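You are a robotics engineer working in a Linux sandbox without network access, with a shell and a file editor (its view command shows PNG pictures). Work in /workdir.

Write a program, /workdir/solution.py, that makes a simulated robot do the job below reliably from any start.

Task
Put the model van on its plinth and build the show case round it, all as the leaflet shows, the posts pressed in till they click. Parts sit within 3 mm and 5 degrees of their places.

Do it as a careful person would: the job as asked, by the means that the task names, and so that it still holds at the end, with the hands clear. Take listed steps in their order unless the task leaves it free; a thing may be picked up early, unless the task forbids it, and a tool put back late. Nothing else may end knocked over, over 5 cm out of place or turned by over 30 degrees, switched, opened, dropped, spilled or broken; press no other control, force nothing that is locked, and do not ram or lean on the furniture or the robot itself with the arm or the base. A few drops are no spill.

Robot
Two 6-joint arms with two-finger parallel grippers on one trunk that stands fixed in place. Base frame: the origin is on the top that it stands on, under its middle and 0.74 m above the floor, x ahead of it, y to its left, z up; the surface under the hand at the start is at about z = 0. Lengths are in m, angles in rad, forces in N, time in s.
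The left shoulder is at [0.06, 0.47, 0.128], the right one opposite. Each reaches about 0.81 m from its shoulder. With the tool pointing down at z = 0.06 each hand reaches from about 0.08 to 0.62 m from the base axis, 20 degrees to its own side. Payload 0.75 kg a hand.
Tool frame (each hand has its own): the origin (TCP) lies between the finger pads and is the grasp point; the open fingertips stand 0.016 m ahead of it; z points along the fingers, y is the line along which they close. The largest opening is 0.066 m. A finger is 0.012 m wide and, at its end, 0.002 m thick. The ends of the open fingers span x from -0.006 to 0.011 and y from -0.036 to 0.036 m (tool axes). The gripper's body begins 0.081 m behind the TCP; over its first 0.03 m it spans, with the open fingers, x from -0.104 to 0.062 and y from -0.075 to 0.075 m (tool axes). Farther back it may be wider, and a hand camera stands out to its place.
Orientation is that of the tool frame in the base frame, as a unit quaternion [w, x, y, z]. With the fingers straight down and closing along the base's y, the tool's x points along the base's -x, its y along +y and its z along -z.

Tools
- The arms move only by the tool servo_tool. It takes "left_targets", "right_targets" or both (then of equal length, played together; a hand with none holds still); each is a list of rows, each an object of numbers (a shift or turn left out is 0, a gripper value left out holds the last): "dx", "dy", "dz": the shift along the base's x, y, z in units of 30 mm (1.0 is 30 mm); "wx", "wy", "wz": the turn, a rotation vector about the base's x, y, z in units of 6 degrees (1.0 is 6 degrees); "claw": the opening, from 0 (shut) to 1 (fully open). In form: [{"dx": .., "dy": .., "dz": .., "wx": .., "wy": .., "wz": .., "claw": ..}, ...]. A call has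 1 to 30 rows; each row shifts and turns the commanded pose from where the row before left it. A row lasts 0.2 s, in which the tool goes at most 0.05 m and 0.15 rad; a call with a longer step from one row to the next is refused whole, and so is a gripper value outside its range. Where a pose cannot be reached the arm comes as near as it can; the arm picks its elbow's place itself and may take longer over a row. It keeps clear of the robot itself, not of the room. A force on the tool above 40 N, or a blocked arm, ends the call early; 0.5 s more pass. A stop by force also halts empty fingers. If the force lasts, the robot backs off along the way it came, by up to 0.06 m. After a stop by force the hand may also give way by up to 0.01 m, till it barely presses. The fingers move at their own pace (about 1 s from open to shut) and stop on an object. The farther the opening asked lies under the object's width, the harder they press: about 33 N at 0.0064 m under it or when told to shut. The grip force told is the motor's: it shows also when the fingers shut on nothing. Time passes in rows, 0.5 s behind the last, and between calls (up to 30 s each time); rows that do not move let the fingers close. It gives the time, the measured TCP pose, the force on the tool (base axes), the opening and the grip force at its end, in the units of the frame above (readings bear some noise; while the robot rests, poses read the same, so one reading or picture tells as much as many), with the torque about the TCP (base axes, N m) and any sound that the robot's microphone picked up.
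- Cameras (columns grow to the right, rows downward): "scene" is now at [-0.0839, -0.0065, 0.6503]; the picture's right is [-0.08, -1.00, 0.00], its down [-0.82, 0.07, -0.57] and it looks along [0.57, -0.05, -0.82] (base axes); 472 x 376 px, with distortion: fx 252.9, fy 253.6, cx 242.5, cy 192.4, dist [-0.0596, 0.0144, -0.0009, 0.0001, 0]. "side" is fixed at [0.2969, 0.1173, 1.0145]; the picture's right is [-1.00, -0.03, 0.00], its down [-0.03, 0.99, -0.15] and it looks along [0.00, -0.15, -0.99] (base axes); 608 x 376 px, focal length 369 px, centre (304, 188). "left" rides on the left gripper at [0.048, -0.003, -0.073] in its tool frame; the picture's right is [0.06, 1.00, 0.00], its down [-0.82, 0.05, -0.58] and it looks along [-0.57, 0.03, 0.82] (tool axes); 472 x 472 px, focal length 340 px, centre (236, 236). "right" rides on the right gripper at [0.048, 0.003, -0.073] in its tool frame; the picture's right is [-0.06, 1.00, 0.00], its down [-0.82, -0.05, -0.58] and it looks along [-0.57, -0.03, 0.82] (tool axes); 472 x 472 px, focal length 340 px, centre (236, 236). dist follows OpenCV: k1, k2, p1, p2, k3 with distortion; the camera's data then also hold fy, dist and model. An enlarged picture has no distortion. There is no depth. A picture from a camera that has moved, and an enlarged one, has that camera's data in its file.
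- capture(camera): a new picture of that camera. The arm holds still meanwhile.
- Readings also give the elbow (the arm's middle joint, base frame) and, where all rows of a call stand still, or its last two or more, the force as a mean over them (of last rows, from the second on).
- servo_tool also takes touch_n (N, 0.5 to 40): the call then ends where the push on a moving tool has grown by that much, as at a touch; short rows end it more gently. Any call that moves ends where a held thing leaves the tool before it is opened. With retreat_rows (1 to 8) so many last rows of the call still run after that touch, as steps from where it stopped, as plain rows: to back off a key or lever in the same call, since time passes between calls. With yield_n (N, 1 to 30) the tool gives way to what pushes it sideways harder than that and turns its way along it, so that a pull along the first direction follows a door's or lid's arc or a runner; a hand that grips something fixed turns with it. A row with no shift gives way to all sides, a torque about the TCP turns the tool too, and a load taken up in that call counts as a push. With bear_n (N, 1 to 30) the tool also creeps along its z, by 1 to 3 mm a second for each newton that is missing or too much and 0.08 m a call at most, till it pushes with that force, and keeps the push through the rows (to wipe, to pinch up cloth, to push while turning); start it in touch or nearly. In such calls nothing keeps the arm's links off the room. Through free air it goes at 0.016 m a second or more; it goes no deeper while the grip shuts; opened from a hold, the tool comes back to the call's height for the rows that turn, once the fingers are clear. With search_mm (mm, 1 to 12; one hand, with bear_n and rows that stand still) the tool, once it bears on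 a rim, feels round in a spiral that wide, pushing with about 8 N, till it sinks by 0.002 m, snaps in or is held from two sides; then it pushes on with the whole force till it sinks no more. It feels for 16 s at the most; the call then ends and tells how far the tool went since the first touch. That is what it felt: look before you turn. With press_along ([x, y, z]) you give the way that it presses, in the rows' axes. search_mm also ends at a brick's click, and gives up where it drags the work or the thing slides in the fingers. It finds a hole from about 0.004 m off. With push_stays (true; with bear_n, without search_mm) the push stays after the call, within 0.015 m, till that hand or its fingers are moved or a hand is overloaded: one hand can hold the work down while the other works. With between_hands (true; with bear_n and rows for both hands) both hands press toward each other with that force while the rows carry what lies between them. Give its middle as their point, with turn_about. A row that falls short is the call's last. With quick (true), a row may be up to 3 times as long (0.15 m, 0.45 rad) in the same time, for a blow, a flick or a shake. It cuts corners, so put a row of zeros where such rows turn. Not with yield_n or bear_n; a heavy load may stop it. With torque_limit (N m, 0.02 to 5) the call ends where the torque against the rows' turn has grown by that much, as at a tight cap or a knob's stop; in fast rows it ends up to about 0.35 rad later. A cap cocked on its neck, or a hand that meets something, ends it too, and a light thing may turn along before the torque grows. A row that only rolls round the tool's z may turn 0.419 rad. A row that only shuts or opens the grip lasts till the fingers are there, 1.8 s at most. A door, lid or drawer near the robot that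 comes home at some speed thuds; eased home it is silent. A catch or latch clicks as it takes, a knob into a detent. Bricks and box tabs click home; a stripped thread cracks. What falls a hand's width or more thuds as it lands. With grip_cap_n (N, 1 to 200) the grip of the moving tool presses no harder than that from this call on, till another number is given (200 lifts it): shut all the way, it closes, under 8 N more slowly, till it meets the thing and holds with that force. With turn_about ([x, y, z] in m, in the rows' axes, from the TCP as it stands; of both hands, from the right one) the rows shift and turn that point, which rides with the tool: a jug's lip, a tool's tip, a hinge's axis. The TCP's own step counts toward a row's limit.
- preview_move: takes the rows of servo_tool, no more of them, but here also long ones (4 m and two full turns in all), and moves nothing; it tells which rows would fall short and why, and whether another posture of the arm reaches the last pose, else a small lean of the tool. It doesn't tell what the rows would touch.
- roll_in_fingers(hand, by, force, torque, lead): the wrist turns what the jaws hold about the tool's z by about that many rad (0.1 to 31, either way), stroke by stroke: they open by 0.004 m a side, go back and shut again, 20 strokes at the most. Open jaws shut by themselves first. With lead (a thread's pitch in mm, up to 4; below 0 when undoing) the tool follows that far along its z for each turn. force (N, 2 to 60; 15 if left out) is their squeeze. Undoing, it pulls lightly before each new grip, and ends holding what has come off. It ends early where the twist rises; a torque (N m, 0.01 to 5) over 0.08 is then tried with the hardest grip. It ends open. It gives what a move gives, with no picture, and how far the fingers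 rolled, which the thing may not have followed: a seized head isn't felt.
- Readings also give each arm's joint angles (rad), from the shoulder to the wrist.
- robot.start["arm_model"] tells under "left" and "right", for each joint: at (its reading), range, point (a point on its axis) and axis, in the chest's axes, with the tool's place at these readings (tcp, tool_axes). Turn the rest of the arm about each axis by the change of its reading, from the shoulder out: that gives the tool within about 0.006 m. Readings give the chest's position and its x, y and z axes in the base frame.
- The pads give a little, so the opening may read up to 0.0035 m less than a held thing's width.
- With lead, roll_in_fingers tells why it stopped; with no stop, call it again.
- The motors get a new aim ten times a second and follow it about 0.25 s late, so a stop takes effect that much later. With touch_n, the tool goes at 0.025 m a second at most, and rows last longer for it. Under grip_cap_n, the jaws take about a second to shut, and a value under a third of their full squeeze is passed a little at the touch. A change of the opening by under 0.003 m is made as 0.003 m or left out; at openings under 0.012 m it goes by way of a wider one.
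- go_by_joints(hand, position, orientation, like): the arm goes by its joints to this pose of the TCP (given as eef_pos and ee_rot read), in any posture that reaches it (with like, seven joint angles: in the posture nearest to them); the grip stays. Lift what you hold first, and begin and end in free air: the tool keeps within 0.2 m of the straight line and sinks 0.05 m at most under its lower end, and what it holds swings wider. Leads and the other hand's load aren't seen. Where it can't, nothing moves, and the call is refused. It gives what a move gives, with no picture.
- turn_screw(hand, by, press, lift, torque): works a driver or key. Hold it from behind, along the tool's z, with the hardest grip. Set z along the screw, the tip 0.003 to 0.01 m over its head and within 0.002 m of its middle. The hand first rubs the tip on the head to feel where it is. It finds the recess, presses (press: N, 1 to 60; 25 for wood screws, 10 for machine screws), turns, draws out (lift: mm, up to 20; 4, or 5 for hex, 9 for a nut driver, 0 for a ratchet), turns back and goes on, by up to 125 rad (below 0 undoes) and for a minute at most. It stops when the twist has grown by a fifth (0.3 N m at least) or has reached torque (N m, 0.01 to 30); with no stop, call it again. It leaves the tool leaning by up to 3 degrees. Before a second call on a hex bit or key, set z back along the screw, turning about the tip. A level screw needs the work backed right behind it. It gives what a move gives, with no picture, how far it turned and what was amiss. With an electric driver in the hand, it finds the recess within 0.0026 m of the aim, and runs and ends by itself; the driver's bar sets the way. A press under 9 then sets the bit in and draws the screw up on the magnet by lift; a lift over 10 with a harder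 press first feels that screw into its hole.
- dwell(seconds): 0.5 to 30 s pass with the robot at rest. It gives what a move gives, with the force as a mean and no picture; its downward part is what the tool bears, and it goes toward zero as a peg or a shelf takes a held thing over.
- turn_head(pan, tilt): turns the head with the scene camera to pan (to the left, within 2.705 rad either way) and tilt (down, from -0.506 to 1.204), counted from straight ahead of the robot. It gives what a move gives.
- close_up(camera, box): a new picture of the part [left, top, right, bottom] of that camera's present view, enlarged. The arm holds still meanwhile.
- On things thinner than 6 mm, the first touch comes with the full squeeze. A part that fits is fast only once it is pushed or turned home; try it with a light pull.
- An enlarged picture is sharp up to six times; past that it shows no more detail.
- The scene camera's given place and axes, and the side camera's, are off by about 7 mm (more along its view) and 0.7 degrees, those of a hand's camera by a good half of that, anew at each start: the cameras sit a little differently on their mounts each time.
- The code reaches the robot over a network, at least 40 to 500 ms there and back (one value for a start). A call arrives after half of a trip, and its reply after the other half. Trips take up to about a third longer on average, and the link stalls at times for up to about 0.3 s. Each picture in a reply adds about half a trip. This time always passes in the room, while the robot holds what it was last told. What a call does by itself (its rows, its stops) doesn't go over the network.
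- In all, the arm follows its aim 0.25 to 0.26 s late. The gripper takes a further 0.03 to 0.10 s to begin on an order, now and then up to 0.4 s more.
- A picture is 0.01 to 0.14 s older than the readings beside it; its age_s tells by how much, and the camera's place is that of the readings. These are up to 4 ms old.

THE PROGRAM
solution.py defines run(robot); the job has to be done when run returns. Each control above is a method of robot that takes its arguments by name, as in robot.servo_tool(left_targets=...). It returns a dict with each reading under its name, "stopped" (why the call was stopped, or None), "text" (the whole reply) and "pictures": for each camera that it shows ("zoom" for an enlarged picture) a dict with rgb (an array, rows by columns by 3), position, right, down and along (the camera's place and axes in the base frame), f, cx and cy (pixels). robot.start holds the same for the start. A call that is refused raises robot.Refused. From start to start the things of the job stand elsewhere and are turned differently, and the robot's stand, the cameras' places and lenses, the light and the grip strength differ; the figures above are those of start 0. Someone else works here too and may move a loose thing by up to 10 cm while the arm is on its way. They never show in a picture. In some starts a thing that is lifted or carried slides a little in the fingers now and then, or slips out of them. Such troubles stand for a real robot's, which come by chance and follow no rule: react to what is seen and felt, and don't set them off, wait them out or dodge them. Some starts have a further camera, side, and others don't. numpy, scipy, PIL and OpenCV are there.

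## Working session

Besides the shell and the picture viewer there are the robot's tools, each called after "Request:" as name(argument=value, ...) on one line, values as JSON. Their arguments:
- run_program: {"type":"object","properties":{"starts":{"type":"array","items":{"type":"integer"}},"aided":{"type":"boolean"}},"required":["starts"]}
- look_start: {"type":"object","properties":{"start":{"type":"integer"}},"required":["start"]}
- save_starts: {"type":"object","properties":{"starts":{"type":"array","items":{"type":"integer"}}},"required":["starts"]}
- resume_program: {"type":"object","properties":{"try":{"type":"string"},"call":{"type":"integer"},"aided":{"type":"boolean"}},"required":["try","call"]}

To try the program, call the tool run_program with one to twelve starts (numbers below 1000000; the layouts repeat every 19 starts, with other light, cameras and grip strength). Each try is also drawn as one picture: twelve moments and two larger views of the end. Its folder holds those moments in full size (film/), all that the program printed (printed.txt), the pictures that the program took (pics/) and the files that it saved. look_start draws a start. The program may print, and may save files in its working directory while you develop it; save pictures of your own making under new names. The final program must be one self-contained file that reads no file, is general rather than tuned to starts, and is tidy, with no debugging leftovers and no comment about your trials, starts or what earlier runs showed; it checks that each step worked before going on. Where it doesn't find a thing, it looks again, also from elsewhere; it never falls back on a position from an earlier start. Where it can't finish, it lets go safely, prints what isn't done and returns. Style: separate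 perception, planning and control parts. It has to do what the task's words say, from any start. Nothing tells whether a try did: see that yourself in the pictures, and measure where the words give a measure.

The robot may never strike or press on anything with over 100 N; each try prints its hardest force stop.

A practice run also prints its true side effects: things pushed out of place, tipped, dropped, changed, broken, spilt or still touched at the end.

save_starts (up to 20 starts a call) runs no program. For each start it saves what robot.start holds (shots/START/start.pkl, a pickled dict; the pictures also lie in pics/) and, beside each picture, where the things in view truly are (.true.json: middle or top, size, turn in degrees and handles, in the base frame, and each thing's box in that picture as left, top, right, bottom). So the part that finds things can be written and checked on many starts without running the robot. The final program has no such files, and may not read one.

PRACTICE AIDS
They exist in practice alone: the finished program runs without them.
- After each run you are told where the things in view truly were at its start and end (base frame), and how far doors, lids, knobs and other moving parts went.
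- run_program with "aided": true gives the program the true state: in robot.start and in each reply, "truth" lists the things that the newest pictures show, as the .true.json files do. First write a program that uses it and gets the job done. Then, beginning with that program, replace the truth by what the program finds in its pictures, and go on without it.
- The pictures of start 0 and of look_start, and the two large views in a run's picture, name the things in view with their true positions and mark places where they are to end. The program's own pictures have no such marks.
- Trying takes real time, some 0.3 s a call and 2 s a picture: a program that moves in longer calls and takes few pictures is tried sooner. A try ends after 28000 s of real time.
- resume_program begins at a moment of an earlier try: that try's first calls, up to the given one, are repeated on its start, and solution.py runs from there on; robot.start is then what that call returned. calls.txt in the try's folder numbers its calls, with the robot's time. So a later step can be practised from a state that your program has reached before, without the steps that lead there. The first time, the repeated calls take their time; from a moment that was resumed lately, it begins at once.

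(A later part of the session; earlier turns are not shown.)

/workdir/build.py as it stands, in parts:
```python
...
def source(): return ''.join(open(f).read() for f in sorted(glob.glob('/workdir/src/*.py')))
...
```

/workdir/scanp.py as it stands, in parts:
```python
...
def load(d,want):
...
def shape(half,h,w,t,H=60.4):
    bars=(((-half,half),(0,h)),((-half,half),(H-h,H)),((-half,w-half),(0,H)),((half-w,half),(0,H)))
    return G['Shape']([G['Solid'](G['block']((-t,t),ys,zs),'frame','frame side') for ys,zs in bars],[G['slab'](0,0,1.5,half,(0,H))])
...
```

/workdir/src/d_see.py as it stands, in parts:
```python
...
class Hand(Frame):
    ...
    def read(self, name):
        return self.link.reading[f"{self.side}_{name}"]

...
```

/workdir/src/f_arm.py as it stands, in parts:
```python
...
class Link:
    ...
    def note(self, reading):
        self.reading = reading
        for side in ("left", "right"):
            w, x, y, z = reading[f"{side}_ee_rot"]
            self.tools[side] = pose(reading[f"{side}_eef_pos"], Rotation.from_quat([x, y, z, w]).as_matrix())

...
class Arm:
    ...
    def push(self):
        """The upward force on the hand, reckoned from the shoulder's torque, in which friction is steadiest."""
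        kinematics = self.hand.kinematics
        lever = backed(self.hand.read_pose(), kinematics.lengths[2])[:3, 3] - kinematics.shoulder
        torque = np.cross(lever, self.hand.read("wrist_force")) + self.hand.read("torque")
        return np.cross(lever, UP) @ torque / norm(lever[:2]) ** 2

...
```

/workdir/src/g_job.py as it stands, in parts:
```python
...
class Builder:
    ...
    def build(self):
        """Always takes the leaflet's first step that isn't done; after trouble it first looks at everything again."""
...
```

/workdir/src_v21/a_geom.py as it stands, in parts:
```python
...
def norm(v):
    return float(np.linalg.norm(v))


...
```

```bash
cd /workdir && awk '/PICK post/{p=1} p' runs/022_start10/o.txt | head -26 | cut -c1-200; ls runs/022_start10/*.jpg | tail -12; awk '/passed its limit/{print NR}' runs/022_start14/o.txt
```

```text
PICK post left cost 4.7 from [90 311 9] toolz [0 -0.72 -0.69]
 c71 r n23 cmd[-15.6 -381.6 153.1 25.5 2.1 -2.4] did[-9.6 -378.1 170.3 27.3 -0.3 -0.8] F[9 0 2] op65.9 
 c73 l n34 cmd[94.7 -17.7 -136.6 -9.6 113.2 140.3] did[102.8 -26 -127.5 1.7 118.8 134.9] F[1 0 5] op30.0 
#15 look t=115 True [.74/165 .63/26 .72/45 .73/211] l[-9.6 0.9 4.8 -0.4 0.6 0.4] part[0.1 0.4 1.9 -0.3 -0.5 1.4]
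 c76 l n5 cmd[11.1 -38.8 -23 -0.5 -1.8 2.1] did[11.1 -37.9 -24.2 -0.2 -1 2.7] F[-1 2 4] op30.0 
#16 look t=119 True [.71/297 .57/35 .82/33 .74/330] l[-0.2 3.9 0.5 0.3 -0.3 0.1] part[0.1 0.2 -1.6 -1.5 0 -0.8]
 c79 l n1 cmd[0 -2.7 -8.6 -1.7 0 -1] did[0.4 -4.2 -5.4 -1.9 -0.6 -0.9] F[0 0 5] op30.0 
 c80 l n1 cmd[-0.2 0.9 -8.2 -0.2 0.4 -0.3] did[0.6 1.1 -9 -0.2 0.5 -0.4] F[-2 0 4] op30.0 
 c81 l n1 cmd[-0.5 0 -7 -0.1 0 0] did[-0.4 0.1 -5.9 -0.2 0 -0.2] F[1 0 5] op30.0 
 c82 l n1 cmd[-0.1 -0.1 -5 0.1 -0.1 0.2] did[0.3 0.2 -5.5 0 0.1 0.2] F[2 -1 4] op30.0 
 c83 l n1 cmd[-0.2 -0.3 -3.1 0 -0.1 0.1] did[0.6 -0.1 -3.6 -0.1 -0.2 0.3] F[-1 0 5] op30.0 
 c84 l n1 cmd[-0.7 -0.2 -2 0.1 0 -0.1] did[0.1 0.2 -1.2 0 0 0.1] F[1 0 5] op30.0 
 c85 l n1 cmd[-0.8 -0.4 -2 0.1 0 -0.2] did[-0.8 -0.5 -2.6 0.2 -0.2 -0.1] F[2 1 6] op30.0 
 c86 l n1 cmd[-0.2 0 -2 -0.1 0.2 -0.2] did[0.4 -0.2 -2.1 0 0 0] F[1 1 4] op30.0 
 c87 l n2 cmd[0 0 0 0 0 0] did[-0.7 -0.3 -0.2 0.1 0.2 0.1] F[-4 1 4] op13.0 
 c88 l n3 cmd[0.8 -0.4 28.5 0.1 -0.1 0.2] did[-3.5 1.3 15.8 0.4 1.8 -0.2] F[2 0 -9] op13.0 
 c89 l n2 cmd[4 -1.7 12.5 -0.5 -1.9 0.1] did[3.6 -1.2 12.1 -0.4 -1.9 -0.1] F[2 0 -8] op13.0 
 c90 l n22 cmd[-45.2 -398 1.3 0.5 -1 0.3] did[-42.3 -394.1 11.8 2.7 -1.2 -1.2] F[-11 18 -1] op13.0 off[4.1 0.3 31 0.8 -1.6 -0.5]
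#17 look t=140 True [.89/468 .89/468 .89/454 .49/319 .85/308 .43/85 .56/92 .56/114 .50/113 .33/86 .75/1189] l[-1.4 4 -9.7 1.1 1.1 0] pl[-0.4 0.1 0.1] part[1.1 -2 0.6 0.6 1.5 1.9] off[3.9 3.8 21.6 0.4 
 c95 l n2 cmd[-1.8 -3.3 7 -0.4 2.2 1.5] did[0.5 -2.3 7.9 -0.6 2.1 2] F[-12 20 -1] op13.0 off[2.3 0.9 29.5 -0.3 -0.2 0.6]
 c96 l n1 cmd[-2.1 -1 0 0.3 0.2 -0.5] did[-1.3 -0.6 0.4 0.2 0.2 -0.6] F[-12 20 -1] op13.0 off[0.8 0.5 29.9 0 0 0]
 c97 l n1 cmd[-0.8 -0.4 -5.1 0 0 0] did[-0.7 -1.6 -1.1 -0.3 0 0.1] F[1 -2 4] op13.0 off[0 -1.4 28.8 -0.4 0.1 0.1]
 c98 l n1 cmd[-0.1 1 -4.7 0.3 0 -0.1] did[-0.5 0.5 -6.4 0.4 0.2 -0.2] F[-6 8 1] op13.0 off[-0.7 -0.6 22.4 0.1 0.2 -0.1]
 c99 l n1 cmd[0.3 0.5 -2.5 0 -0.2 0.1] did[-0.7 0.8 -8.6 0.5 -0.2 0.2] F[6 -9 1] op13.0 off[-1.2 0.7 13.8 0.5 0 0]
#18 look t=151 False [.88/421 .88/421 .88/406 .40/307 .83/320 .25/54 .25/62 .31/52 .29/55 .28/49 .86/741] l[-0.1 -0.1 0.1 0 0 0] pl[-0.6 0.2 0.1] part[0 0 0 0 0 -0] off[-1.3 1 12.5 0.6 0.1 0]
TROUBLE in put it is lost from sight
runs/022_start10/L015_post.jpg
runs/022_start10/L016_post.jpg
runs/022_start10/L017_post.jpg
runs/022_start10/L018_post.jpg
runs/022_start10/L019_post.jpg
runs/022_start10/L020_post.jpg
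runs/022_start10/L021_post.jpg
runs/022_start10/L022_post.jpg
runs/022_start10/L023_post.jpg
runs/022_start10/L024_post.jpg
runs/022_start10/L025_post.jpg
runs/022_start10/L026_post.jpg
208
```

```bash
cd /workdir && python - <<'EOF'
import cv2,numpy as np
ims=[cv2.imread(f'runs/022_start10/L0{k}_post.jpg') for k in (16,17,18)]
w=max(i.shape[1] for i in ims)
cv2.imwrite('pics/a.png',np.vstack([np.pad(i,((0,0),(0,w-i.shape[1]),(0,0))) for i in ims]))
EOF
for s in 2 7 9 10 11 12 13 14 15 17 18; do echo $s $(grep PICK runs/022_start$s/o.txt | awk '{printf "%s%s:%s ", substr($2,1,1), substr(($3=="pane")?$4:$3,1,1), ($3=="pane")?$6:$5}'); done
```

```text
2 vr:0.1 pr:2.8 pl:2.5 pl:0.3 pl:0.1 lr:0.4 sr:1.2 sr:0.6 lr:0.1 ll:1.0
7 vr:0.3 pr:2.8 pl:2.5 pl:0.3 pl:0.1 lr:0.4 sr:1.2 sr:0.7 lr:0.1 ll:1.5
9 vr:6.4 vl:4.5 vl:7.1 vl:3.9 pl:1.2 pl:0.3 pl:0.0 pl:0.1 lr:1.9 sl:3.2 sr:0.6 lr:0.7 ll:0.6
10 vr:0.3 pl:4.7
11 vr:1.0 pl:2.3 pl:0.9 pl:0.1 pl:0.1 lr:0.8 sr:3.8 sr:0.5 lr:0.3 ll:0.4
12 vr:0.3 pr:2.8 pl:2.4 pl:0.3 pl:0.1 lr:0.3 sr:1.2 sr:0.6 lr:0.2 ll:1.2
13 vr:1.1 pl:2.3 pl:1.3 pl:0.1 pl:0.1 lr:1.1 sr:3.7 sr:0.6 lr:0.1 ll:0.5
14 vr:0.9 vl:0.6 pl:2.2 pl:0.8 pl:0.1 pl:0.1 lr:0.9 sr:3.6 sr:0.5 lr:0.1 ll:0.5
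15 vr:0.7 pl:2.4 pl:0.9 pl:0.1 pl:0.1 lr:1.2 sr:3.8 sr:0.5 lr:0.1 ll:0.5
17 vr:5.3 vr:3.6 vr:3.2 pl:2.2 pl:0.9 pl:0.1 pl:0.1 lr:1.0 sr:3.7 sr:0.8 lr:0.2 ll:0.5
18 vr:0.7 pl:2.3 pl:0.8 pl:0.1 pl:0.1 lr:1.3 sr:4.1 sr:0.6 lr:0.2 ll:0.3
```

View /workdir/pics/a.png

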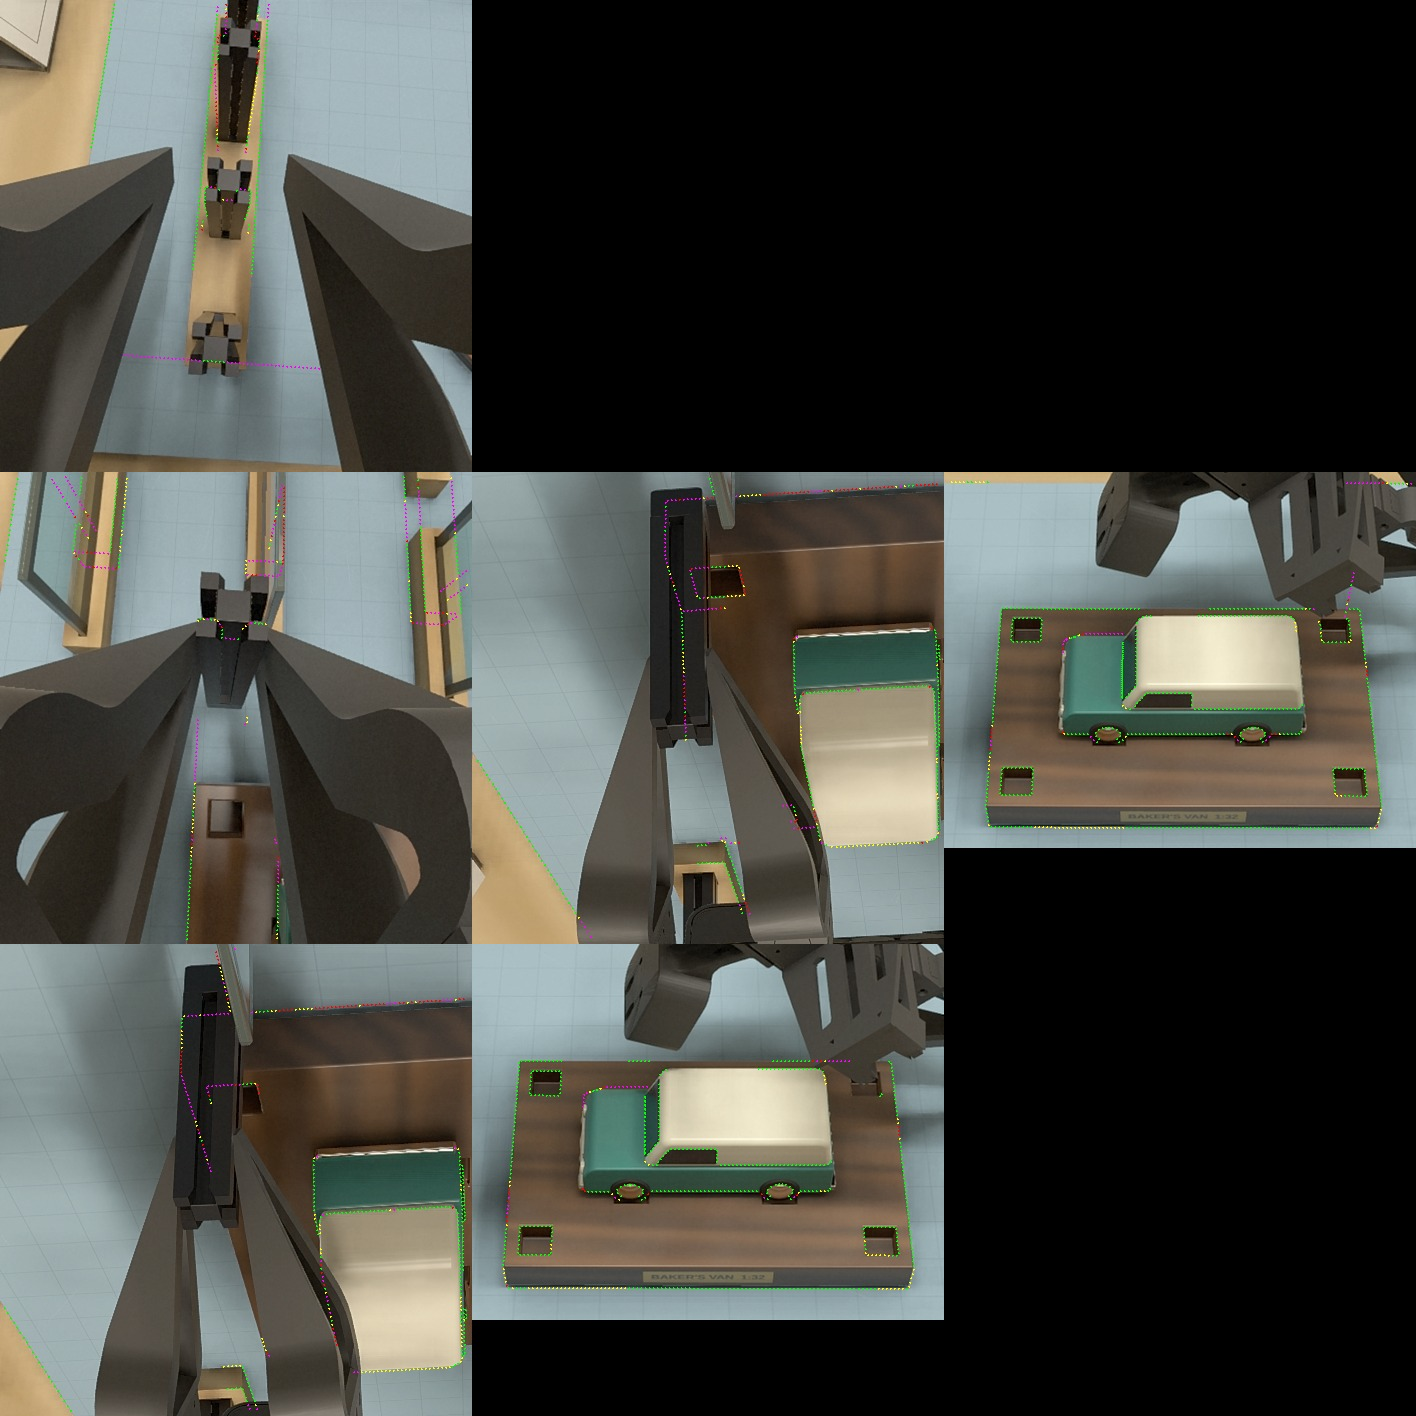

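```bash
cd /workdir && grep -v '^ c' runs/022_start10/o.txt | head -22 | cut -c1-200; for s in 2 7 9 10 11 12 13 14 15 16 17 18; do echo "== $s"; grep -E '^#[1-8] (find_b|find_f|look)' runs/022_start$s/o.txt | cut -c1-130; done; python - <<'EOF'
import cv2,numpy as np,glob
ims=[cv2.imread(glob.glob(f'runs/022_start10/L0{k:02d}_*.jpg')[0]) for k in (6,8,15)]
cv2.imwrite('pics/a.png',np.hstack(ims))
EOF
```

```text
#1 find_board True .97/253 .98/1719 [-323.49 18.27 -13.31 0.08 -0.06 0.19] 0.8s
#2 find_leaflet None .74/165 [197.58 -34.29 -0.67 -0.04 -0.97 -0.16] 0.1s
#3 find van True .86/246 .85/246 [103.72 -52.87 9.3 -0.05 -0.5 8.45] 0.8s
#4 find lid True .93/425 .92/427 [-109.82 267.55 9.89 0.16 0.02 134.79] 0.7s
#5 find_fingers None .98/98 .98/98 .98/98 .98/98 .98/98 .98/98 .98/98 .98/98 .98/98 [40.11 -0.64 -69.44 -28.1 -26.4 83.78] 0.4s
#6 look t=23 False [.74/295 .74/295] l[-5.6 49.3 9.2 -5 0.3 -1.3]
#7 find_fingers None 1.00/87 1.00/87 1.00/87 1.00/87 1.00/87 1.00/87 1.00/87 1.00/87 1.00/87 [47.35 2.72 -76.15 -26.81 -28.69 89.94] 0.3s
#8 look t=26 False [.97/407 .97/407] r[-14.1 1.4 13.6 1.6 -3.2 2.1]
== saved survey at call 19
PICK van right cost 0.3 from [104 -53 9] toolz [0 0.21 -0.98]
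#9 look t=36 True [.89/163 1.00/161 .94/325] r[-2.6 -0.7 -11 -0.9 0.6 1.2] part[0.1 -0.4 -0.9 -1.4 0.3 0.1]
#10 look t=40 True [.93/158 .97/151 .97/152 .97/152 .94/310] r[0 -0.4 0.2 -0.1 0 0] part[-0.2 0 -0.1 -0.2 0.1 0]
#11 look t=60 True [.99/165 1.00/160 .48/486 .66/678 .64/623 .63/624 .64/625 .64/625 .66/1447] r[0.1 1 0.6 0.1 0.1 0] pl[0 0 0] part[-0.9 -0.2 -0.5 0.3 -1.6 0] off[3.8 2.1 34.3 1.8 -1.9 -0.4]
#12 look t=74 True [.99/183 1.00/184 .43/368 .80/404 .80/404 .80/404 .80/404 .80/404 .89/774] r[0.2 0.1 0.1 0 0 -0.1] pl[-0.2 0 0] part[0.7 0.1 0 -0.1 0 0.1] off[-1.1 -0.9 5.3 0.1 0.3 0.2]
#13 look t=85 True [.99/176 .98/179 .44/350 .84/333 .83/333 .83/333 .83/333 .83/333 .91/680] r[-0.1 0.2 -0.3 0 0 0.1] pl[-0.2 0 0] part[-0.4 0 -0.2 0 -0.2 -0.1] off[1 0.4 0.4 0.2 -0.2 0.2]
#14 look t=96 True [.99/192 1.00/328 .38/417 .83/381 .84/380 .84/381 .84/381 .92/902] r[0.1 0.4 0.4 0 0 -0.1] pl[-0.2 0 0] part[0.2 -0.1 -0.3 -0.4 0 -0.2] off[1.1 0.3 0.1 -0.2 -0.2 0.1]
END van True t=96 [1.1 0.3 0.1 -0.2 -0.2 0.1]
== saved done at call 70
PICK post left cost 4.7 from [90 311 9] toolz [0 -0.72 -0.69]
#15 look t=115 True [.74/165 .63/26 .72/45 .73/211] l[-9.6 0.9 4.8 -0.4 0.6 0.4] part[0.1 0.4 1.9 -0.3 -0.5 1.4]
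#16 look t=119 True [.71/297 .57/35 .82/33 .74/330] l[-0.2 3.9 0.5 0.3 -0.3 0.1] part[0.1 0.2 -1.6 -1.5 0 -0.8]
#17 look t=140 True [.89/468 .89/468 .89/454 .49/319 .85/308 .43/85 .56/92 .56/114 .50/113 .33/86 .75/1189] l[-1.4 4 -9.7 1.1 1.1 0] pl[-0.4 0.1 0.1] part[1.1 -2 0.6 0.6 1.5 1.9] off[3.9 3.8 21.6 0.4 
== 2
#1 find_board True .98/265 .99/1699 [-330.55 77.8 2.3 0.27 -0.36 0.64] 0.8s
#5 find_fingers None 1.00/90 1.00/90 1.00/90 1.00/90 1.00/90 1.00/90 1.00/90 1.00/90 1.00/90 [53.98 -1.47 -72.2 -28.04 -26.29 83.7
#6 look t=19 False [.97/335 .97/335] l[-0.6 -10.9 -4.7 -1.9 0 -4.4]
#7 find_fingers None 1.00/93 1.00/93 1.00/93 1.00/93 1.00/93 1.00/93 1.00/93 1.00/93 1.00/93 [50.18 2.36 -70.79 -26.73 -28.45 90.3
#8 look t=21 False [.97/423 .97/423] r[-11.8 -11.3 -9.1 -2.4 -0.4 0.1]
== 7
#1 find_board True .98/213 .99/1653 [-335.3 66.44 -2.45 0.14 -0.62 0.17] 0.8s
#5 find_fingers None .99/90 .99/90 .99/90 .99/90 .99/90 .99/90 .99/90 .99/90 .99/90 [49.71 -3.45 -73.27 -28.39 -26.37 84.11] 0.3s
#6 look t=18 False [.99/335 .99/335] l[1.9 3.2 -3.1 -0.1 -0.6 -1]
#7 find_fingers None 1.00/88 1.00/88 1.00/88 1.00/88 1.00/88 1.00/88 1.00/88 1.00/88 1.00/88 [45.4 6.19 -76.47 -26.9 -28.62 90.03]
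#8 look t=21 False [.97/363 .97/363] r[-2.4 2.6 -2.7 -0.9 -3.7 5.7]
== 9
#1 find_board True .99/186 .99/1659 [-332.04 -35.81 -13.63 -0.19 0.09 -0.15] 0.7s
#5 find_fingers None 1.00/93 1.00/93 1.00/93 1.00/93 1.00/93 1.00/93 1.00/93 1.00/93 1.00/93 [46.85 -1.58 -71.32 -27.94 -26.34 83.
#6 look t=18 False [.98/339 .98/339] l[-8.1 6 12.8 1.4 0.2 -0.1]
#7 find_fingers None 1.00/89 1.00/89 1.00/89 1.00/89 1.00/89 1.00/89 1.00/89 1.00/89 1.00/89 [49.31 8.24 -73.93 -26.87 -28.47 90.2
#8 look t=20 False [.98/494 .98/494] r[-6.1 5.1 9.3 -0.4 1.4 -4.9]
== 10
#1 find_board True .97/253 .98/1719 [-323.49 18.27 -13.31 0.08 -0.06 0.19] 0.8s
#5 find_fingers None .98/98 .98/98 .98/98 .98/98 .98/98 .98/98 .98/98 .98/98 .98/98 [40.11 -0.64 -69.44 -28.1 -26.4 83.78] 0.4s
#6 look t=23 False [.74/295 .74/295] l[-5.6 49.3 9.2 -5 0.3 -1.3]
#7 find_fingers None 1.00/87 1.00/87 1.00/87 1.00/87 1.00/87 1.00/87 1.00/87 1.00/87 1.00/87 [47.35 2.72 -76.15 -26.81 -28.69 89.9
#8 look t=26 False [.97/407 .97/407] r[-14.1 1.4 13.6 1.6 -3.2 2.1]
== 11
#1 find_board True .98/134 .97/1960 [-344.9 13.84 -2.27 -0.4 0.34 0.17] 0.7s
#5 find_fingers None 1.00/100 1.00/100 1.00/100 1.00/100 1.00/100 1.00/100 1.00/100 1.00/100 1.00/100 [40.46 -3.76 -67.83 -28.1 -2
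#6 look t=18 False [.97/286 .97/286] l[9.5 1.7 13.4 -3.8 0.2 -2.9]
#7 find_fingers None 1.00/96 1.00/96 1.00/96 1.00/96 1.00/96 1.00/96 1.00/96 1.00/96 1.00/96 [42.74 5.38 -70.43 -26.9 -28.58 90.16
#8 look t=20 False [.97/424 .97/424] r[3.9 3.3 0.3 0.6 1.1 -1.5]
== 12
#1 find_board True .98/143 .99/1659 [-327.35 80.67 7.28 1.23 -0.59 -0.45] 0.7s
#5 find_fingers None 1.00/98 1.00/98 1.00/98 1.00/98 1.00/98 1.00/98 1.00/98 1.00/98 1.00/98 [42.43 -2.65 -69.17 -27.88 -26.54 83.
#6 look t=21 False [.99/322 .99/322] l[-11.9 -2.1 -23.6 0.5 2 2.6]
#7 find_fingers None 1.00/86 1.00/86 1.00/86 1.00/86 1.00/86 1.00/86 1.00/86 1.00/86 1.00/86 [49.34 6.86 -76.54 -26.83 -28.66 90.2
#8 look t=24 False [.98/343 .98/343] r[-3.2 -1.7 -0.1 1 0 1.7]
== 13
#1 find_board True .95/150 .98/1703 [-354.4 26.54 16.32 0.3 -0.11 -1.14] 0.7s
#5 find_fingers None 1.00/91 1.00/91 1.00/91 1.00/91 1.00/91 1.00/91 1.00/91 1.00/91 1.00/91 [49.35 -4.15 -72.41 -27.94 -26.23 83.
#6 look t=21 False [.99/353 .99/353] l[9.9 1.9 -19.1 -0.2 0.9 3.8]
#7 find_fingers None .99/94 .99/94 .99/94 .99/94 .99/94 .99/94 .99/94 .99/94 .99/94 [46.3 1.47 -70.37 -26.74 -28.6 90.18] 0.4s
#8 look t=24 False [.97/462 .97/462] r[22.1 0.2 -20.8 -2.5 -2.4 6.3]
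== 14
#1 find_board True .99/135 .97/1855 [-346.48 26.24 -5.55 -0.11 0.36 -0.49] 0.7s
#5 find_fingers None 1.00/88 1.00/88 1.00/88 1.00/88 1.00/88 1.00/88 1.00/88 1.00/88 1.00/88 [44.75 -4.35 -76.12 -27.86 -26.34 83.
#6 look t=18 False [.97/334 .97/334] l[6.2 -5.9 12.7 -2.8 2.6 0.2]
#7 find_fingers None 1.00/83 1.00/83 1.00/83 1.00/83 1.00/83 1.00/83 1.00/83 1.00/83 1.00/83 [52.84 1.99 -77.49 -26.86 -28.49 90.3
#8 look t=20 False [.97/458 .97/458] r[8.9 -4.3 3.7 -0.9 0.2 4.3]
== 15
#1 find_board True .98/178 1.00/1681 [-325.95 26.46 -15.34 0.22 -0.54 0.38] 0.8s
#5 find_fingers None 1.00/98 1.00/98 1.00/98 1.00/98 1.00/98 1.00/98 1.00/98 1.00/98 1.00/98 [37.66 -3.09 -70.04 -28.02 -26.45 83.
#6 look t=20 False [.97/331 .97/331] l[-6.5 -8.5 13.1 -2 4.4 -0.6]
#7 find_fingers None 1.00/92 1.00/92 1.00/92 1.00/92 1.00/92 1.00/92 1.00/92 1.00/92 1.00/92 [47.72 6.44 -71.06 -27.21 -28.5 90.32
#8 look t=23 False [.97/415 .97/415] r[-11.7 -7.5 14 1.1 2.7 -1.7]
== 16
#1 find_board True .97/193 .99/1682 [-333.65 32 -5.87 1 0.34 -0.16] 0.7s
#5 find_fingers None 1.00/92 1.00/92 1.00/92 1.00/92 1.00/92 1.00/92 1.00/92 1.00/92 1.00/92 [52.01 -3.59 -71.09 -27.91 -26.4 83.4
#6 look t=20 False [.99/357 .99/357] l[-5.9 -7 1 -1.2 1.5 -0.8]
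#7 find_fingers None 1.00/86 1.00/86 1.00/86 1.00/86 1.00/86 1.00/86 1.00/86 1.00/86 1.00/86 [49.69 4.5 -77.39 -26.71 -28.64 90.03
#8 look t=22 False [.97/469 .97/469] r[-9 -8 5 -5.1 1.7 1.9]
== 17
#1 find_board True .99/188 .99/1677 [-334.84 22.76 -4.61 0.16 0.11 -0.68] 0.8s
#5 find_fingers None 1.00/87 1.00/87 1.00/87 1.00/87 1.00/87 1.00/87 1.00/87 1.00/87 1.00/87 [48.49 -1.13 -76.57 -27.89 -26.38 83.
#6 look t=20 False [.97/321 .97/321] l[-5.4 0.9 11.3 -3.1 1.5 0.8]
#7 find_fingers None 1.00/93 1.00/93 1.00/93 1.00/93 1.00/93 1.00/93 1.00/93 1.00/93 1.00/93 [41.41 5.06 -73.32 -26.96 -28.6 90.14
#8 look t=23 False [.97/411 .97/411] r[-0.5 1.3 4.6 -0.7 -0.6 2.1]
== 18
#1 find_board True .97/194 .99/1692 [-336.33 21.83 -0.5 0.41 -0.64 0.15] 0.7s
#5 find_fingers None .93/96 .91/96 .93/96 .93/96 .91/96 .91/96 .93/96 .93/96 .91/96 [41.61 -0.44 -71.09 -28.1 -26.28 83.83] 0.4s
#6 look t=22 False [.99/372 .99/372] l[-2.7 2.6 -21.1 6.9 0.7 -3.9]
#7 find_fingers None 1.00/83 1.00/83 1.00/83 1.00/83 1.00/83 1.00/83 1.00/83 1.00/83 1.00/83 [49.97 4.66 -79.91 -26.77 -28.47 90.1
#8 look t=25 False [.98/416 .98/416] r[-0.1 -2.5 -1.3 0.1 0.9 -3.9]
```

View /workdir/pics/a.png

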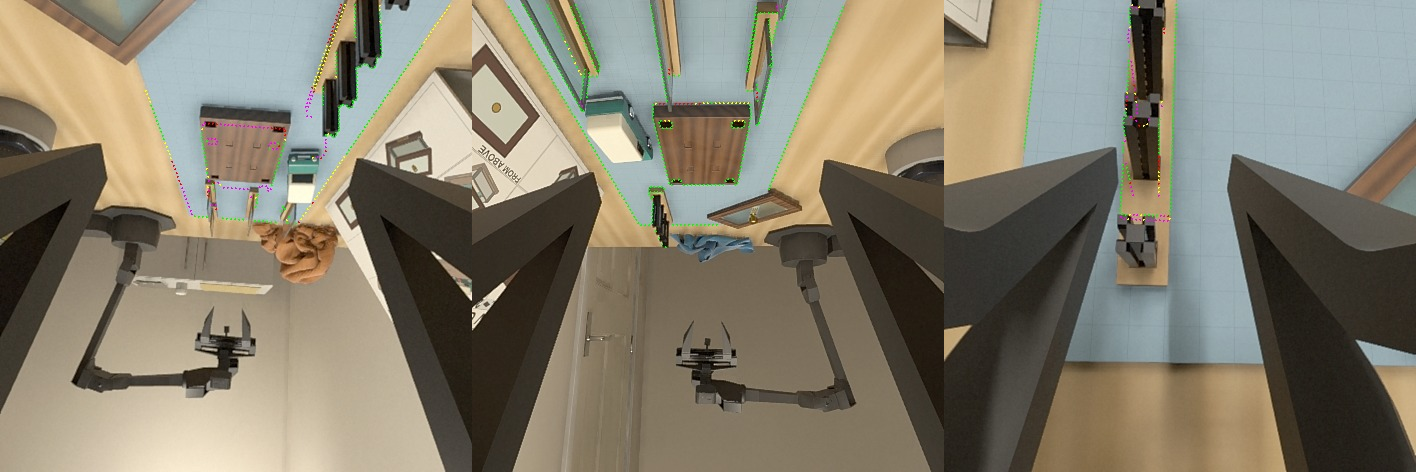

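```bash
cd /workdir && cat slips.py; grep -v '^ c' runs/022_start16/o.txt | sed -n 2,4p | cut -c1-150; sed -n 196,216p runs/022_start14/o.txt | cut -c1-210; cat plan3.py
```

```text
import re,sys,glob,numpy as np
for d in sys.argv[1:]:
    tag='';n=0;out=[]
    for l in open(f'/workdir/runs/{d}/o.txt'):
        if l.startswith('PICK'): tag=' '.join(l.split()[1:3]); n=0
        m=re.search(r'^(#\d+).* part\[([^\]]*)\] off',l)
        if m:
            n+=1; p=np.array(m.group(2).split(),float)
            if n==1 and (np.abs(p[:3]).max()>2 or np.abs(p[3:]).max()>2.5): out.append(f'{m.group(1)} {tag} {p.round(0).astype(int).tolist()}')
    print(d,out)
#2 find_leaflet None .74/165 [199.57 8.35 -0.61 -0.01 -1 0.12] 0.1s
#3 find van True .71/175 .68/176 [155.27 18 5.47 0.3 10.9 -1.99] 0.8s
#4 find lid True 1.00/364 1.00/364 [-32.48 271.59 9.59 -0.08 -0.01 10.09] 0.7s
 c250 r n1 cmd[-0.3 -1.2 -2.2 -0.2 0.4 0.1] did[0 0 0 0.2 0.2 0.1] F[3 7 15] op0.0 off[0.1 0.1 1.4 -0.1 0.1 0.3]
 c251 r n1 cmd[-0.3 -1.2 -2.2 -0.4 0.2 0] did[0 -0.1 -0.1 0.1 0 0.2] F[2 5 16] op0.0 off[0.1 0.1 1.4 -0.1 0.1 0.3]
 c252 r n1 cmd[-0.3 -1.2 -2.2 -0.4 0.2 -0.1] did[0 0 0 0 0 0] F[1 4 16] op0.0 off[0.1 0.1 1.4 -0.1 0.1 0.3]
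 c253 r n1 cmd[-0.3 -1.2 -2.2 -0.4 0.2 -0.1] did[0 -0.2 -0.1 -0.1 0.1 0] F[0 1 16] op0.0 off[0.1 0.1 1.4 -0.1 0.1 0.3]
 c254 r n1 cmd[-0.3 -1 -2.2 -0.3 0.1 -0.1] did[0 0 -0.1 0 0 0] F[4 7 24] op0.0 off[0.1 0.1 1.4 -0.1 0.1 0.3]
 c255 r n1 cmd[-0.3 -1 -2.2 -0.3 0.1 -0.1] did[0 -0.1 0 -0.1 0 0] F[2 5 24] op0.0 off[0.1 0.1 1.4 -0.1 0.1 0.3]
 c256 r n1 cmd[-0.3 -0.9 -2.2 -0.2 0.2 -0.1] did[-0.1 0 0 0 0 -0.1] F[4 7 26] op0.0 off[0.1 0.1 1.4 -0.1 0.1 0.3]
 c257 r n1 cmd[-0.2 -0.9 -2.2 -0.2 0.2 -0.1] did[0 -0.1 -0.1 0 0 0] F[3 7 29] op0.0 off[0.1 0.1 1.4 -0.1 0.1 0.3]
 c258 r n1 cmd[-0.2 -0.8 -2.2 -0.2 0.2 -0.1] did[0 0 0 0 0 0] F[1 3 30] op0.0 off[0.1 0.1 1.4 -0.1 0.1 0.3]
 c259 r n1 cmd[-0.2 -0.8 -2.2 -0.2 0.2 -0.1] did[0 0 0 0 0 0] F[6 9 36] op0.0 off[0.1 0.1 1.4 -0.1 0.1 0.3]
 c260 r n1 cmd[-0.2 -0.8 -2.2 -0.2 0.2 -0.1] did[0 -0.1 -0.1 0 0 0] F[2 6 37] op0.0 off[0.1 0.1 1.4 -0.1 0.1 0.3]
 c261 r n1 cmd[-0.2 -0.8 -2.2 -0.2 0.2 -0.1] did[-0.1 0 0 0 0 0] F[4 6 38] op0.0 off[0.1 0.1 1.4 -0.1 0.1 0.3]
 !! servo_tool t=292 stopped in row 1 (right hand): the force on the tool passed its limit at 42 N (the readings are from after the stop); the commanded pose is now the measured one []
 c262 r n1 cmd[-0.2 -0.8 -2.2 -0.2 0.2 -0.1] did[0.1 -0.1 0.6 0.1 -0.1 0] F[0 1 -0] op0.0 off[0.1 0.1 1.4 -0.1 0.1 0.3]
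 c263 r n3 cmd[0 0.2 25 0 0 0.1] did[-0.1 0.2 15.8 -1 0.6 -0.1] F[0 0 -6] op0.0 off[0.1 0.1 1.4 -0.1 0.1 0.3]
 c264 r n1 cmd[0.1 -0.2 9.4 1 -0.6 0.1] did[0.2 0.3 8.5 0.8 -0.4 0.1] F[0 2 -6] op0.0 off[0.1 0.1 1.4 -0.1 0.1 0.3]
#36 look t=295 True [.86/303 .86/300 .87/293 .85/153 .86/642 1.00/68 .88/1287] r[0 0.4 -0.2 0 -0.1 0.1] pl[-0.9 0 0.3] part[-0.1 -0.2 -1.2 0 -0.1 0.3] off[-0.3 -0.6 0.3 -0.1 -0.1 0.8]
END front right post True t=295 [-0.3 -0.6 0.3 -0.1 -0.1 0.8]
== saved done at call 268
PICK post left cost 0.1 from [90 211 9] toolz [0 0 -1]
 c269 r n19 cmd[37.7 -310.6 123.1 38.1 -16.1 36.9] did[35.7 -302.3 131 36.5 -13.5 42.9] F[9 -1 3] op66.0 
import sys,os,pickle,build,numpy as np
src=build.source()
for a,b in eval(sys.argv[1]) if len(sys.argv)>1 else (): assert a in src,a; src=src.replace(a,b)
G={'__name__':'s'}; exec(src,G); np.set_printoptions(suppress=True,precision=2,linewidth=200)
class R: start=pickle.load(open('shots/0/start.pkl','rb'))
for y in (-0.07,-0.02,0.03):
    b=G['Builder'](R())
    for h in b.hands: h.calibration.base=G['pose']((-0.338,-y,0)); h.update()
    b.bench.fixtures.append(G['Body']('leaflet',G['LEAFLET'],G['pose']((0.2,0,0))))
    out=[]
    for pl in b.bench.places[:-1]:
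        if pl.kind is G['VAN']: p=G['Part'](pl.kind,pl.T); b.bench.parts.append(p)
        else:
            t=b.planner.step(b.bench.loose(pl.kind),pl); p=t.part
            room=G['clearance'](G['hand_bulk'](t.goal.T@t.grip,p.kind.opening),b.planner.obstacles(p))
            q=t.hand.calibration.joints(t.goal.T@t.grip)
            out.append('%s %.1f e%.2f t%d r%.0f'%(t.hand.side[0],t.cost,q[2],np.degrees(np.arccos(-(t.goal.T@t.grip)[2,2]))+.5,room*1e3)); p.T=pl.T
        p.installed=True; pl.part=p
    print(y,' | '.join(out))
```

View /workdir/runs/022_start16/L003_find.jpg

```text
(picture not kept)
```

```bash
cd /workdir && python slips.py $(cd runs; ls -d 022_*) | cut -c1-330; cat > snapf.py <<'EOF'
import sys,pickle,numpy as np,build
G={'__name__':'s'}; exec(build.source(),G)
for d in sys.argv[1:]:
    f=open(f'/workdir/runs/{d}/rec.pkl','rb'); start=pickle.load(f)
    class R: pass
    R.start=start; b=G['Builder'](R()); prev=0; out=[]
    while True:
        try: name,a,r=pickle.load(f)
        except EOFError: break
        if name!='servo_tool': continue
        side='left' if 'left_targets' in a else 'right'
        h=[h for h in b.hands if h.side==side][0]
        b.link.note(r); p=b.arms[h].push()
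        if 'snap' in r['text']: out.append('%.0f>%.0f(F%.0f)'%(prev,p,np.linalg.norm(h.read('wrist_force'))))
        prev=p
    print(d,*out)
EOF
python snapf.py $(cd runs; ls -d 022_*); cat plm.sh
```

```text
022_start10 []
022_start11 ['#11 van right [0, 0, 6, 0, -5, 0]', '#54 long pane [1, 0, 4, 0, 0, 0]']
022_start12 []
022_start13 ['#26 post left [-4, 1, 2, -1, -6, 0]', '#44 post left [-3, 1, 0, -1, -2, 1]']
022_start14 ['#30 post left [-3, 1, 2, -1, -3, 1]', '#39 post left [-2, 1, 2, -1, -2, 0]']
022_start15 ['#35 post left [-3, 0, 0, 0, -3, 0]']
022_start16 []
022_start17 []
022_start18 ['#35 post left [-2, 0, 0, 0, -3, 0]']
022_start2 ['#67 short pane [-6, 0, 13, 0, 1, -1]']
022_start7 ['#26 post left [-2, 1, -2, -1, -4, -1]', '#61 short pane [-1, 0, 2, 0, 0, 0]', '#87 lid left [7, -1, -6, 0, 18, -3]']
022_start9 ['#53 post left [-2, 0, 0, 0, -2, 0]', '#75 long pane [0, 0, 3, 0, 0, 0]']
022_start10
022_start11 16>17(F16) 21>23(F26) 15>13(F23) 23>26(F25)
022_start12 21>22(F29) 25>26(F29) 13>13(F19) 13>15(F24)
022_start13 26>28(F26) 15>17(F16) 14>16(F17) 16>19(F20)
022_start14 24>29(F28) 10>3(F4) 15>16(F16) 14>14(F21)
022_start15 24>26(F27) 28>28(F32) 15>17(F16) 24>24(F30)
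022_start16
022_start17 20>21(F20) 20>22(F22) 15>17(F16) 18>18(F17)
022_start18 24>25(F23) 23>23(F25) 11>14(F15) 15>14(F15)
022_start2 18>16(F20) 24>24(F27) 18>18(F23) 28>26(F26)
022_start7 22>23(F23) 19>22(F25) 21>24(F23) 27>27(F27)
022_start9 21>24(F24) 23>26(F33) 24>26(F27) 25>27(F33)
#!/bin/bash
# plm.sh DIR : where the plinth moved
python - "$1" <<'PY'
import re,sys,numpy as np
last=np.zeros(3); tag=''
for l in open(f'/workdir/runs/{sys.argv[1]}/o.txt'):
    if l.startswith(('PICK','PRESS','END','AUDIT')): tag=l[:28].strip()
    m=re.search(r'^(#\d+).* pl\[([^\]]*)\]',l)
    if m:
        p=np.array(m.group(2).split(),float)
        if np.abs((p-last)*(1,1,1.6)).max()>0.35: print(m.group(1),tag,(p-last).round(1),l[l.rfind(' off'):].strip() if ' off' in l else '')
        last=p
PY
```

```bash
cd /workdir && cat nom.py; cat lk.py; grep -h -B3 -A12 'left the tool' runs/019*/o.txt | cut -c1-170 | head -40
```

```text
"""nom.py DIR id place_index : overlays of a part at its nominal place in a recorded look."""
import sys,os,pickle,build
d=os.path.abspath(sys.argv[1]); idd=int(sys.argv[2]); pi=eval(sys.argv[3])
os.makedirs('/workdir/lk',exist_ok=True); os.chdir('/workdir/lk')
G={'__name__':'s'}; exec(build.source()+open('/workdir/dbg.py').read(),G)
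import numpy as np,cv2
start=pickle.load(open(d+'/rec.pkl','rb'))
class R:
    Refused=Exception
    def dwell(s,seconds): return b.link.reading
    def close_up(s,camera,box): return {'pictures':{'zoom':s.pics.pop(0)},'text':''}
R.start=start; f=open(d+'/looks.pkl','rb'); r=R(); b=G['Builder'](r)
while True:
    L=pickle.load(f)
    if L['id']==idd: break
st=pickle.loads(L['state']); b.link.reading=st['reading']; b.link.tools=st['tools']; G['restore'](b,st); r.pics=list(L['pics'])
H={h.side:h for h in b.hands}
b.eyes.look([H[s] for s in L['hands']],None if L['part'] is None else b.bench.parts[L['part']],*L['a'],**L['k'])
views=G['FITS'][-1].views
parts=[]
for k in pi:
    pl=b.bench.places[k]; p=pl.part or b.bench.parts[L['part']]; p.T=G['nearest_twin'](p.kind,pl.T,p.T); parts.append(p)
for p in parts:
    fit=b.eyes.fit(views,[p],[G['part_belief'](p,1)]).refine((4,3,2)); print(fit.agreement(),[np.round(e.agreement()) for e in fit.edges], G['mmdeg'](G['gap'](p.T,G['nearest_twin'](p.kind,b.bench.places[pi[parts.index(p)]].T,p.T))))
E=[G['Edges'](v,b.eyes.bodies(),parts,spacing=6) for v in views]
for e in E: e.match(2)
ims=[]
for e in E[-2:]:
    im=(255*(e.view.rgb[:,:,::-1].clip(0,255)/255)**0.7).astype(np.uint8); sc=2; im=cv2.resize(im,None,fx=sc,fy=sc,interpolation=cv2.INTER_CUBIC)
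    for p,m,q in zip(e.pixel,e.misses(),e.quality):
        c=(0,255,0) if abs(m)<0.6 else (0,255,255) if abs(m)<1.3 else (0,0,255)
        if q<0.1: c=(255,0,255)
        cv2.circle(im,tuple(np.round(((p+0.5)*sc-0.5)*16).astype(int)),20,c,-1,shift=4)
    ims.append(np.pad(im,((0,944-im.shape[0]),(0,0),(0,0))))
cv2.imwrite('/workdir/pics/a.png',np.hstack(ims))
"""lk.py DIR ids... : runs recorded looks again with the present sources (overlays in rp/)."""
import sys,os,pickle,build
d=os.path.abspath(sys.argv[1]); ids=eval('['+sys.argv[2]+']') if len(sys.argv)>2 else None
os.makedirs('/workdir/lk',exist_ok=True); os.system('rm -f /workdir/lk/*'); os.chdir('/workdir/lk')
G={'__name__':'s'}; exec(build.source()+open('/workdir/dbg.py').read(),G)
start=pickle.load(open((sys.argv[3] if len(sys.argv)>3 else d)+'/rec.pkl','rb')) if len(sys.argv)<=3 else pickle.load(open('/workdir/'+sys.argv[3]+'/rec.pkl','rb'))
class R:
    Refused=Exception
    def dwell(s,seconds): return b.link.reading
    def close_up(s,camera,box): return {'pictures':{'zoom':s.pics.pop(0)},'text':''}
R.start=start; f=open(d+'/looks.pkl','rb'); r=R(); b=G['Builder'](r)
while True:
    try: L=pickle.load(f)
    except EOFError: break
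    if ids and L['id'] not in ids: continue
    st=pickle.loads(L['state']); b.link.reading=st['reading']; b.link.tools=st['tools']; G['restore'](b,st); r.pics=list(L['pics']); G['NLOOK'][0]=L['id']-1
    H={h.side:h for h in b.hands}
    b.eyes.look([H[s] for s in L['hands']],None if L['part'] is None else b.bench.parts[L['part']],*L['a'],**L['k'])
print(open('o.txt').read())
 c750 l n3 cmd[0.9 0.5 28.3 0 -0.2 0.2] did[-2.9 4.7 18 1.7 0.9 -0.3] F[0 -1 -10] op17.7 
 c751 l n2 cmd[2.8 -4.6 10.2 -1.7 -0.8 0.3] did[2 -4.2 10.1 -1.8 -0.8 0.4] F[0 -1 -10] op17.7 
== saved picked at call 751
 !! servo_tool t=883 stopped in row 8 (left hand): the held thing left the tool; the commanded pose is now the measured one ['heard: thud']
 c752 l n21 cmd[89.4 -266.4 68.8 1.1 -0.8 -49.6] did[7.3 -22 105.9 -1 -0.1 -2.9] F[1 1 -2] op0.0 off[-85.3 242.9 58.7 -1 0.7 48.5]
#73 look t=883 False [.00/0 .84/194 .84/347 .84/346 .84/340 .08/598 .13/573 .12/588 .87/759] l[0.2 -0.3 -0.5 -0.1 0 0] pl[0.9 3 -1.5] part[0 0 0 0 0 0] off[-84.9 242.7 58
TROUBLE in put the lid is lost from sight
TROUBLE in install the lid is lost from sight
RECOVER
 c756 l n2 cmd[0 0 0 0 0 0] did[-0.3 0.4 0.5 0 -0.1 0] F[2 -4 2] op39.9 
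 c757 l n5 cmd[0.5 0.7 40.2 0 -0.1 0.3] did[-0.1 -0.3 31.8 0.8 0.5 -0.3] F[0 -2 -7] op39.9 
 c758 l n1 cmd[0.1 0.4 8.3 -0.8 -0.5 0.3] did[0.3 0.5 9.3 -0.7 -0.6 0.5] F[1 -2 -4] op39.9 
 c759 l n23 cmd[68.3 138.5 28.6 -23.1 5.8 -87.8] did[73.9 130.9 44.9 -12 -9.7 -91.9] F[9 -2 4] op66.0 
#74 look t=896 False [.00/0 .00/0] l[-0.4 -0.2 -0.6 -0.1 0 0]
#75 find lid True .93/337 .93/339 [-87.41 260.85 9.91 0.18 0.08 50] 0.6s
PICK lid left cost 0.9 from [-87 261 10] toolz [0.26 -0.27 -0.93]
```

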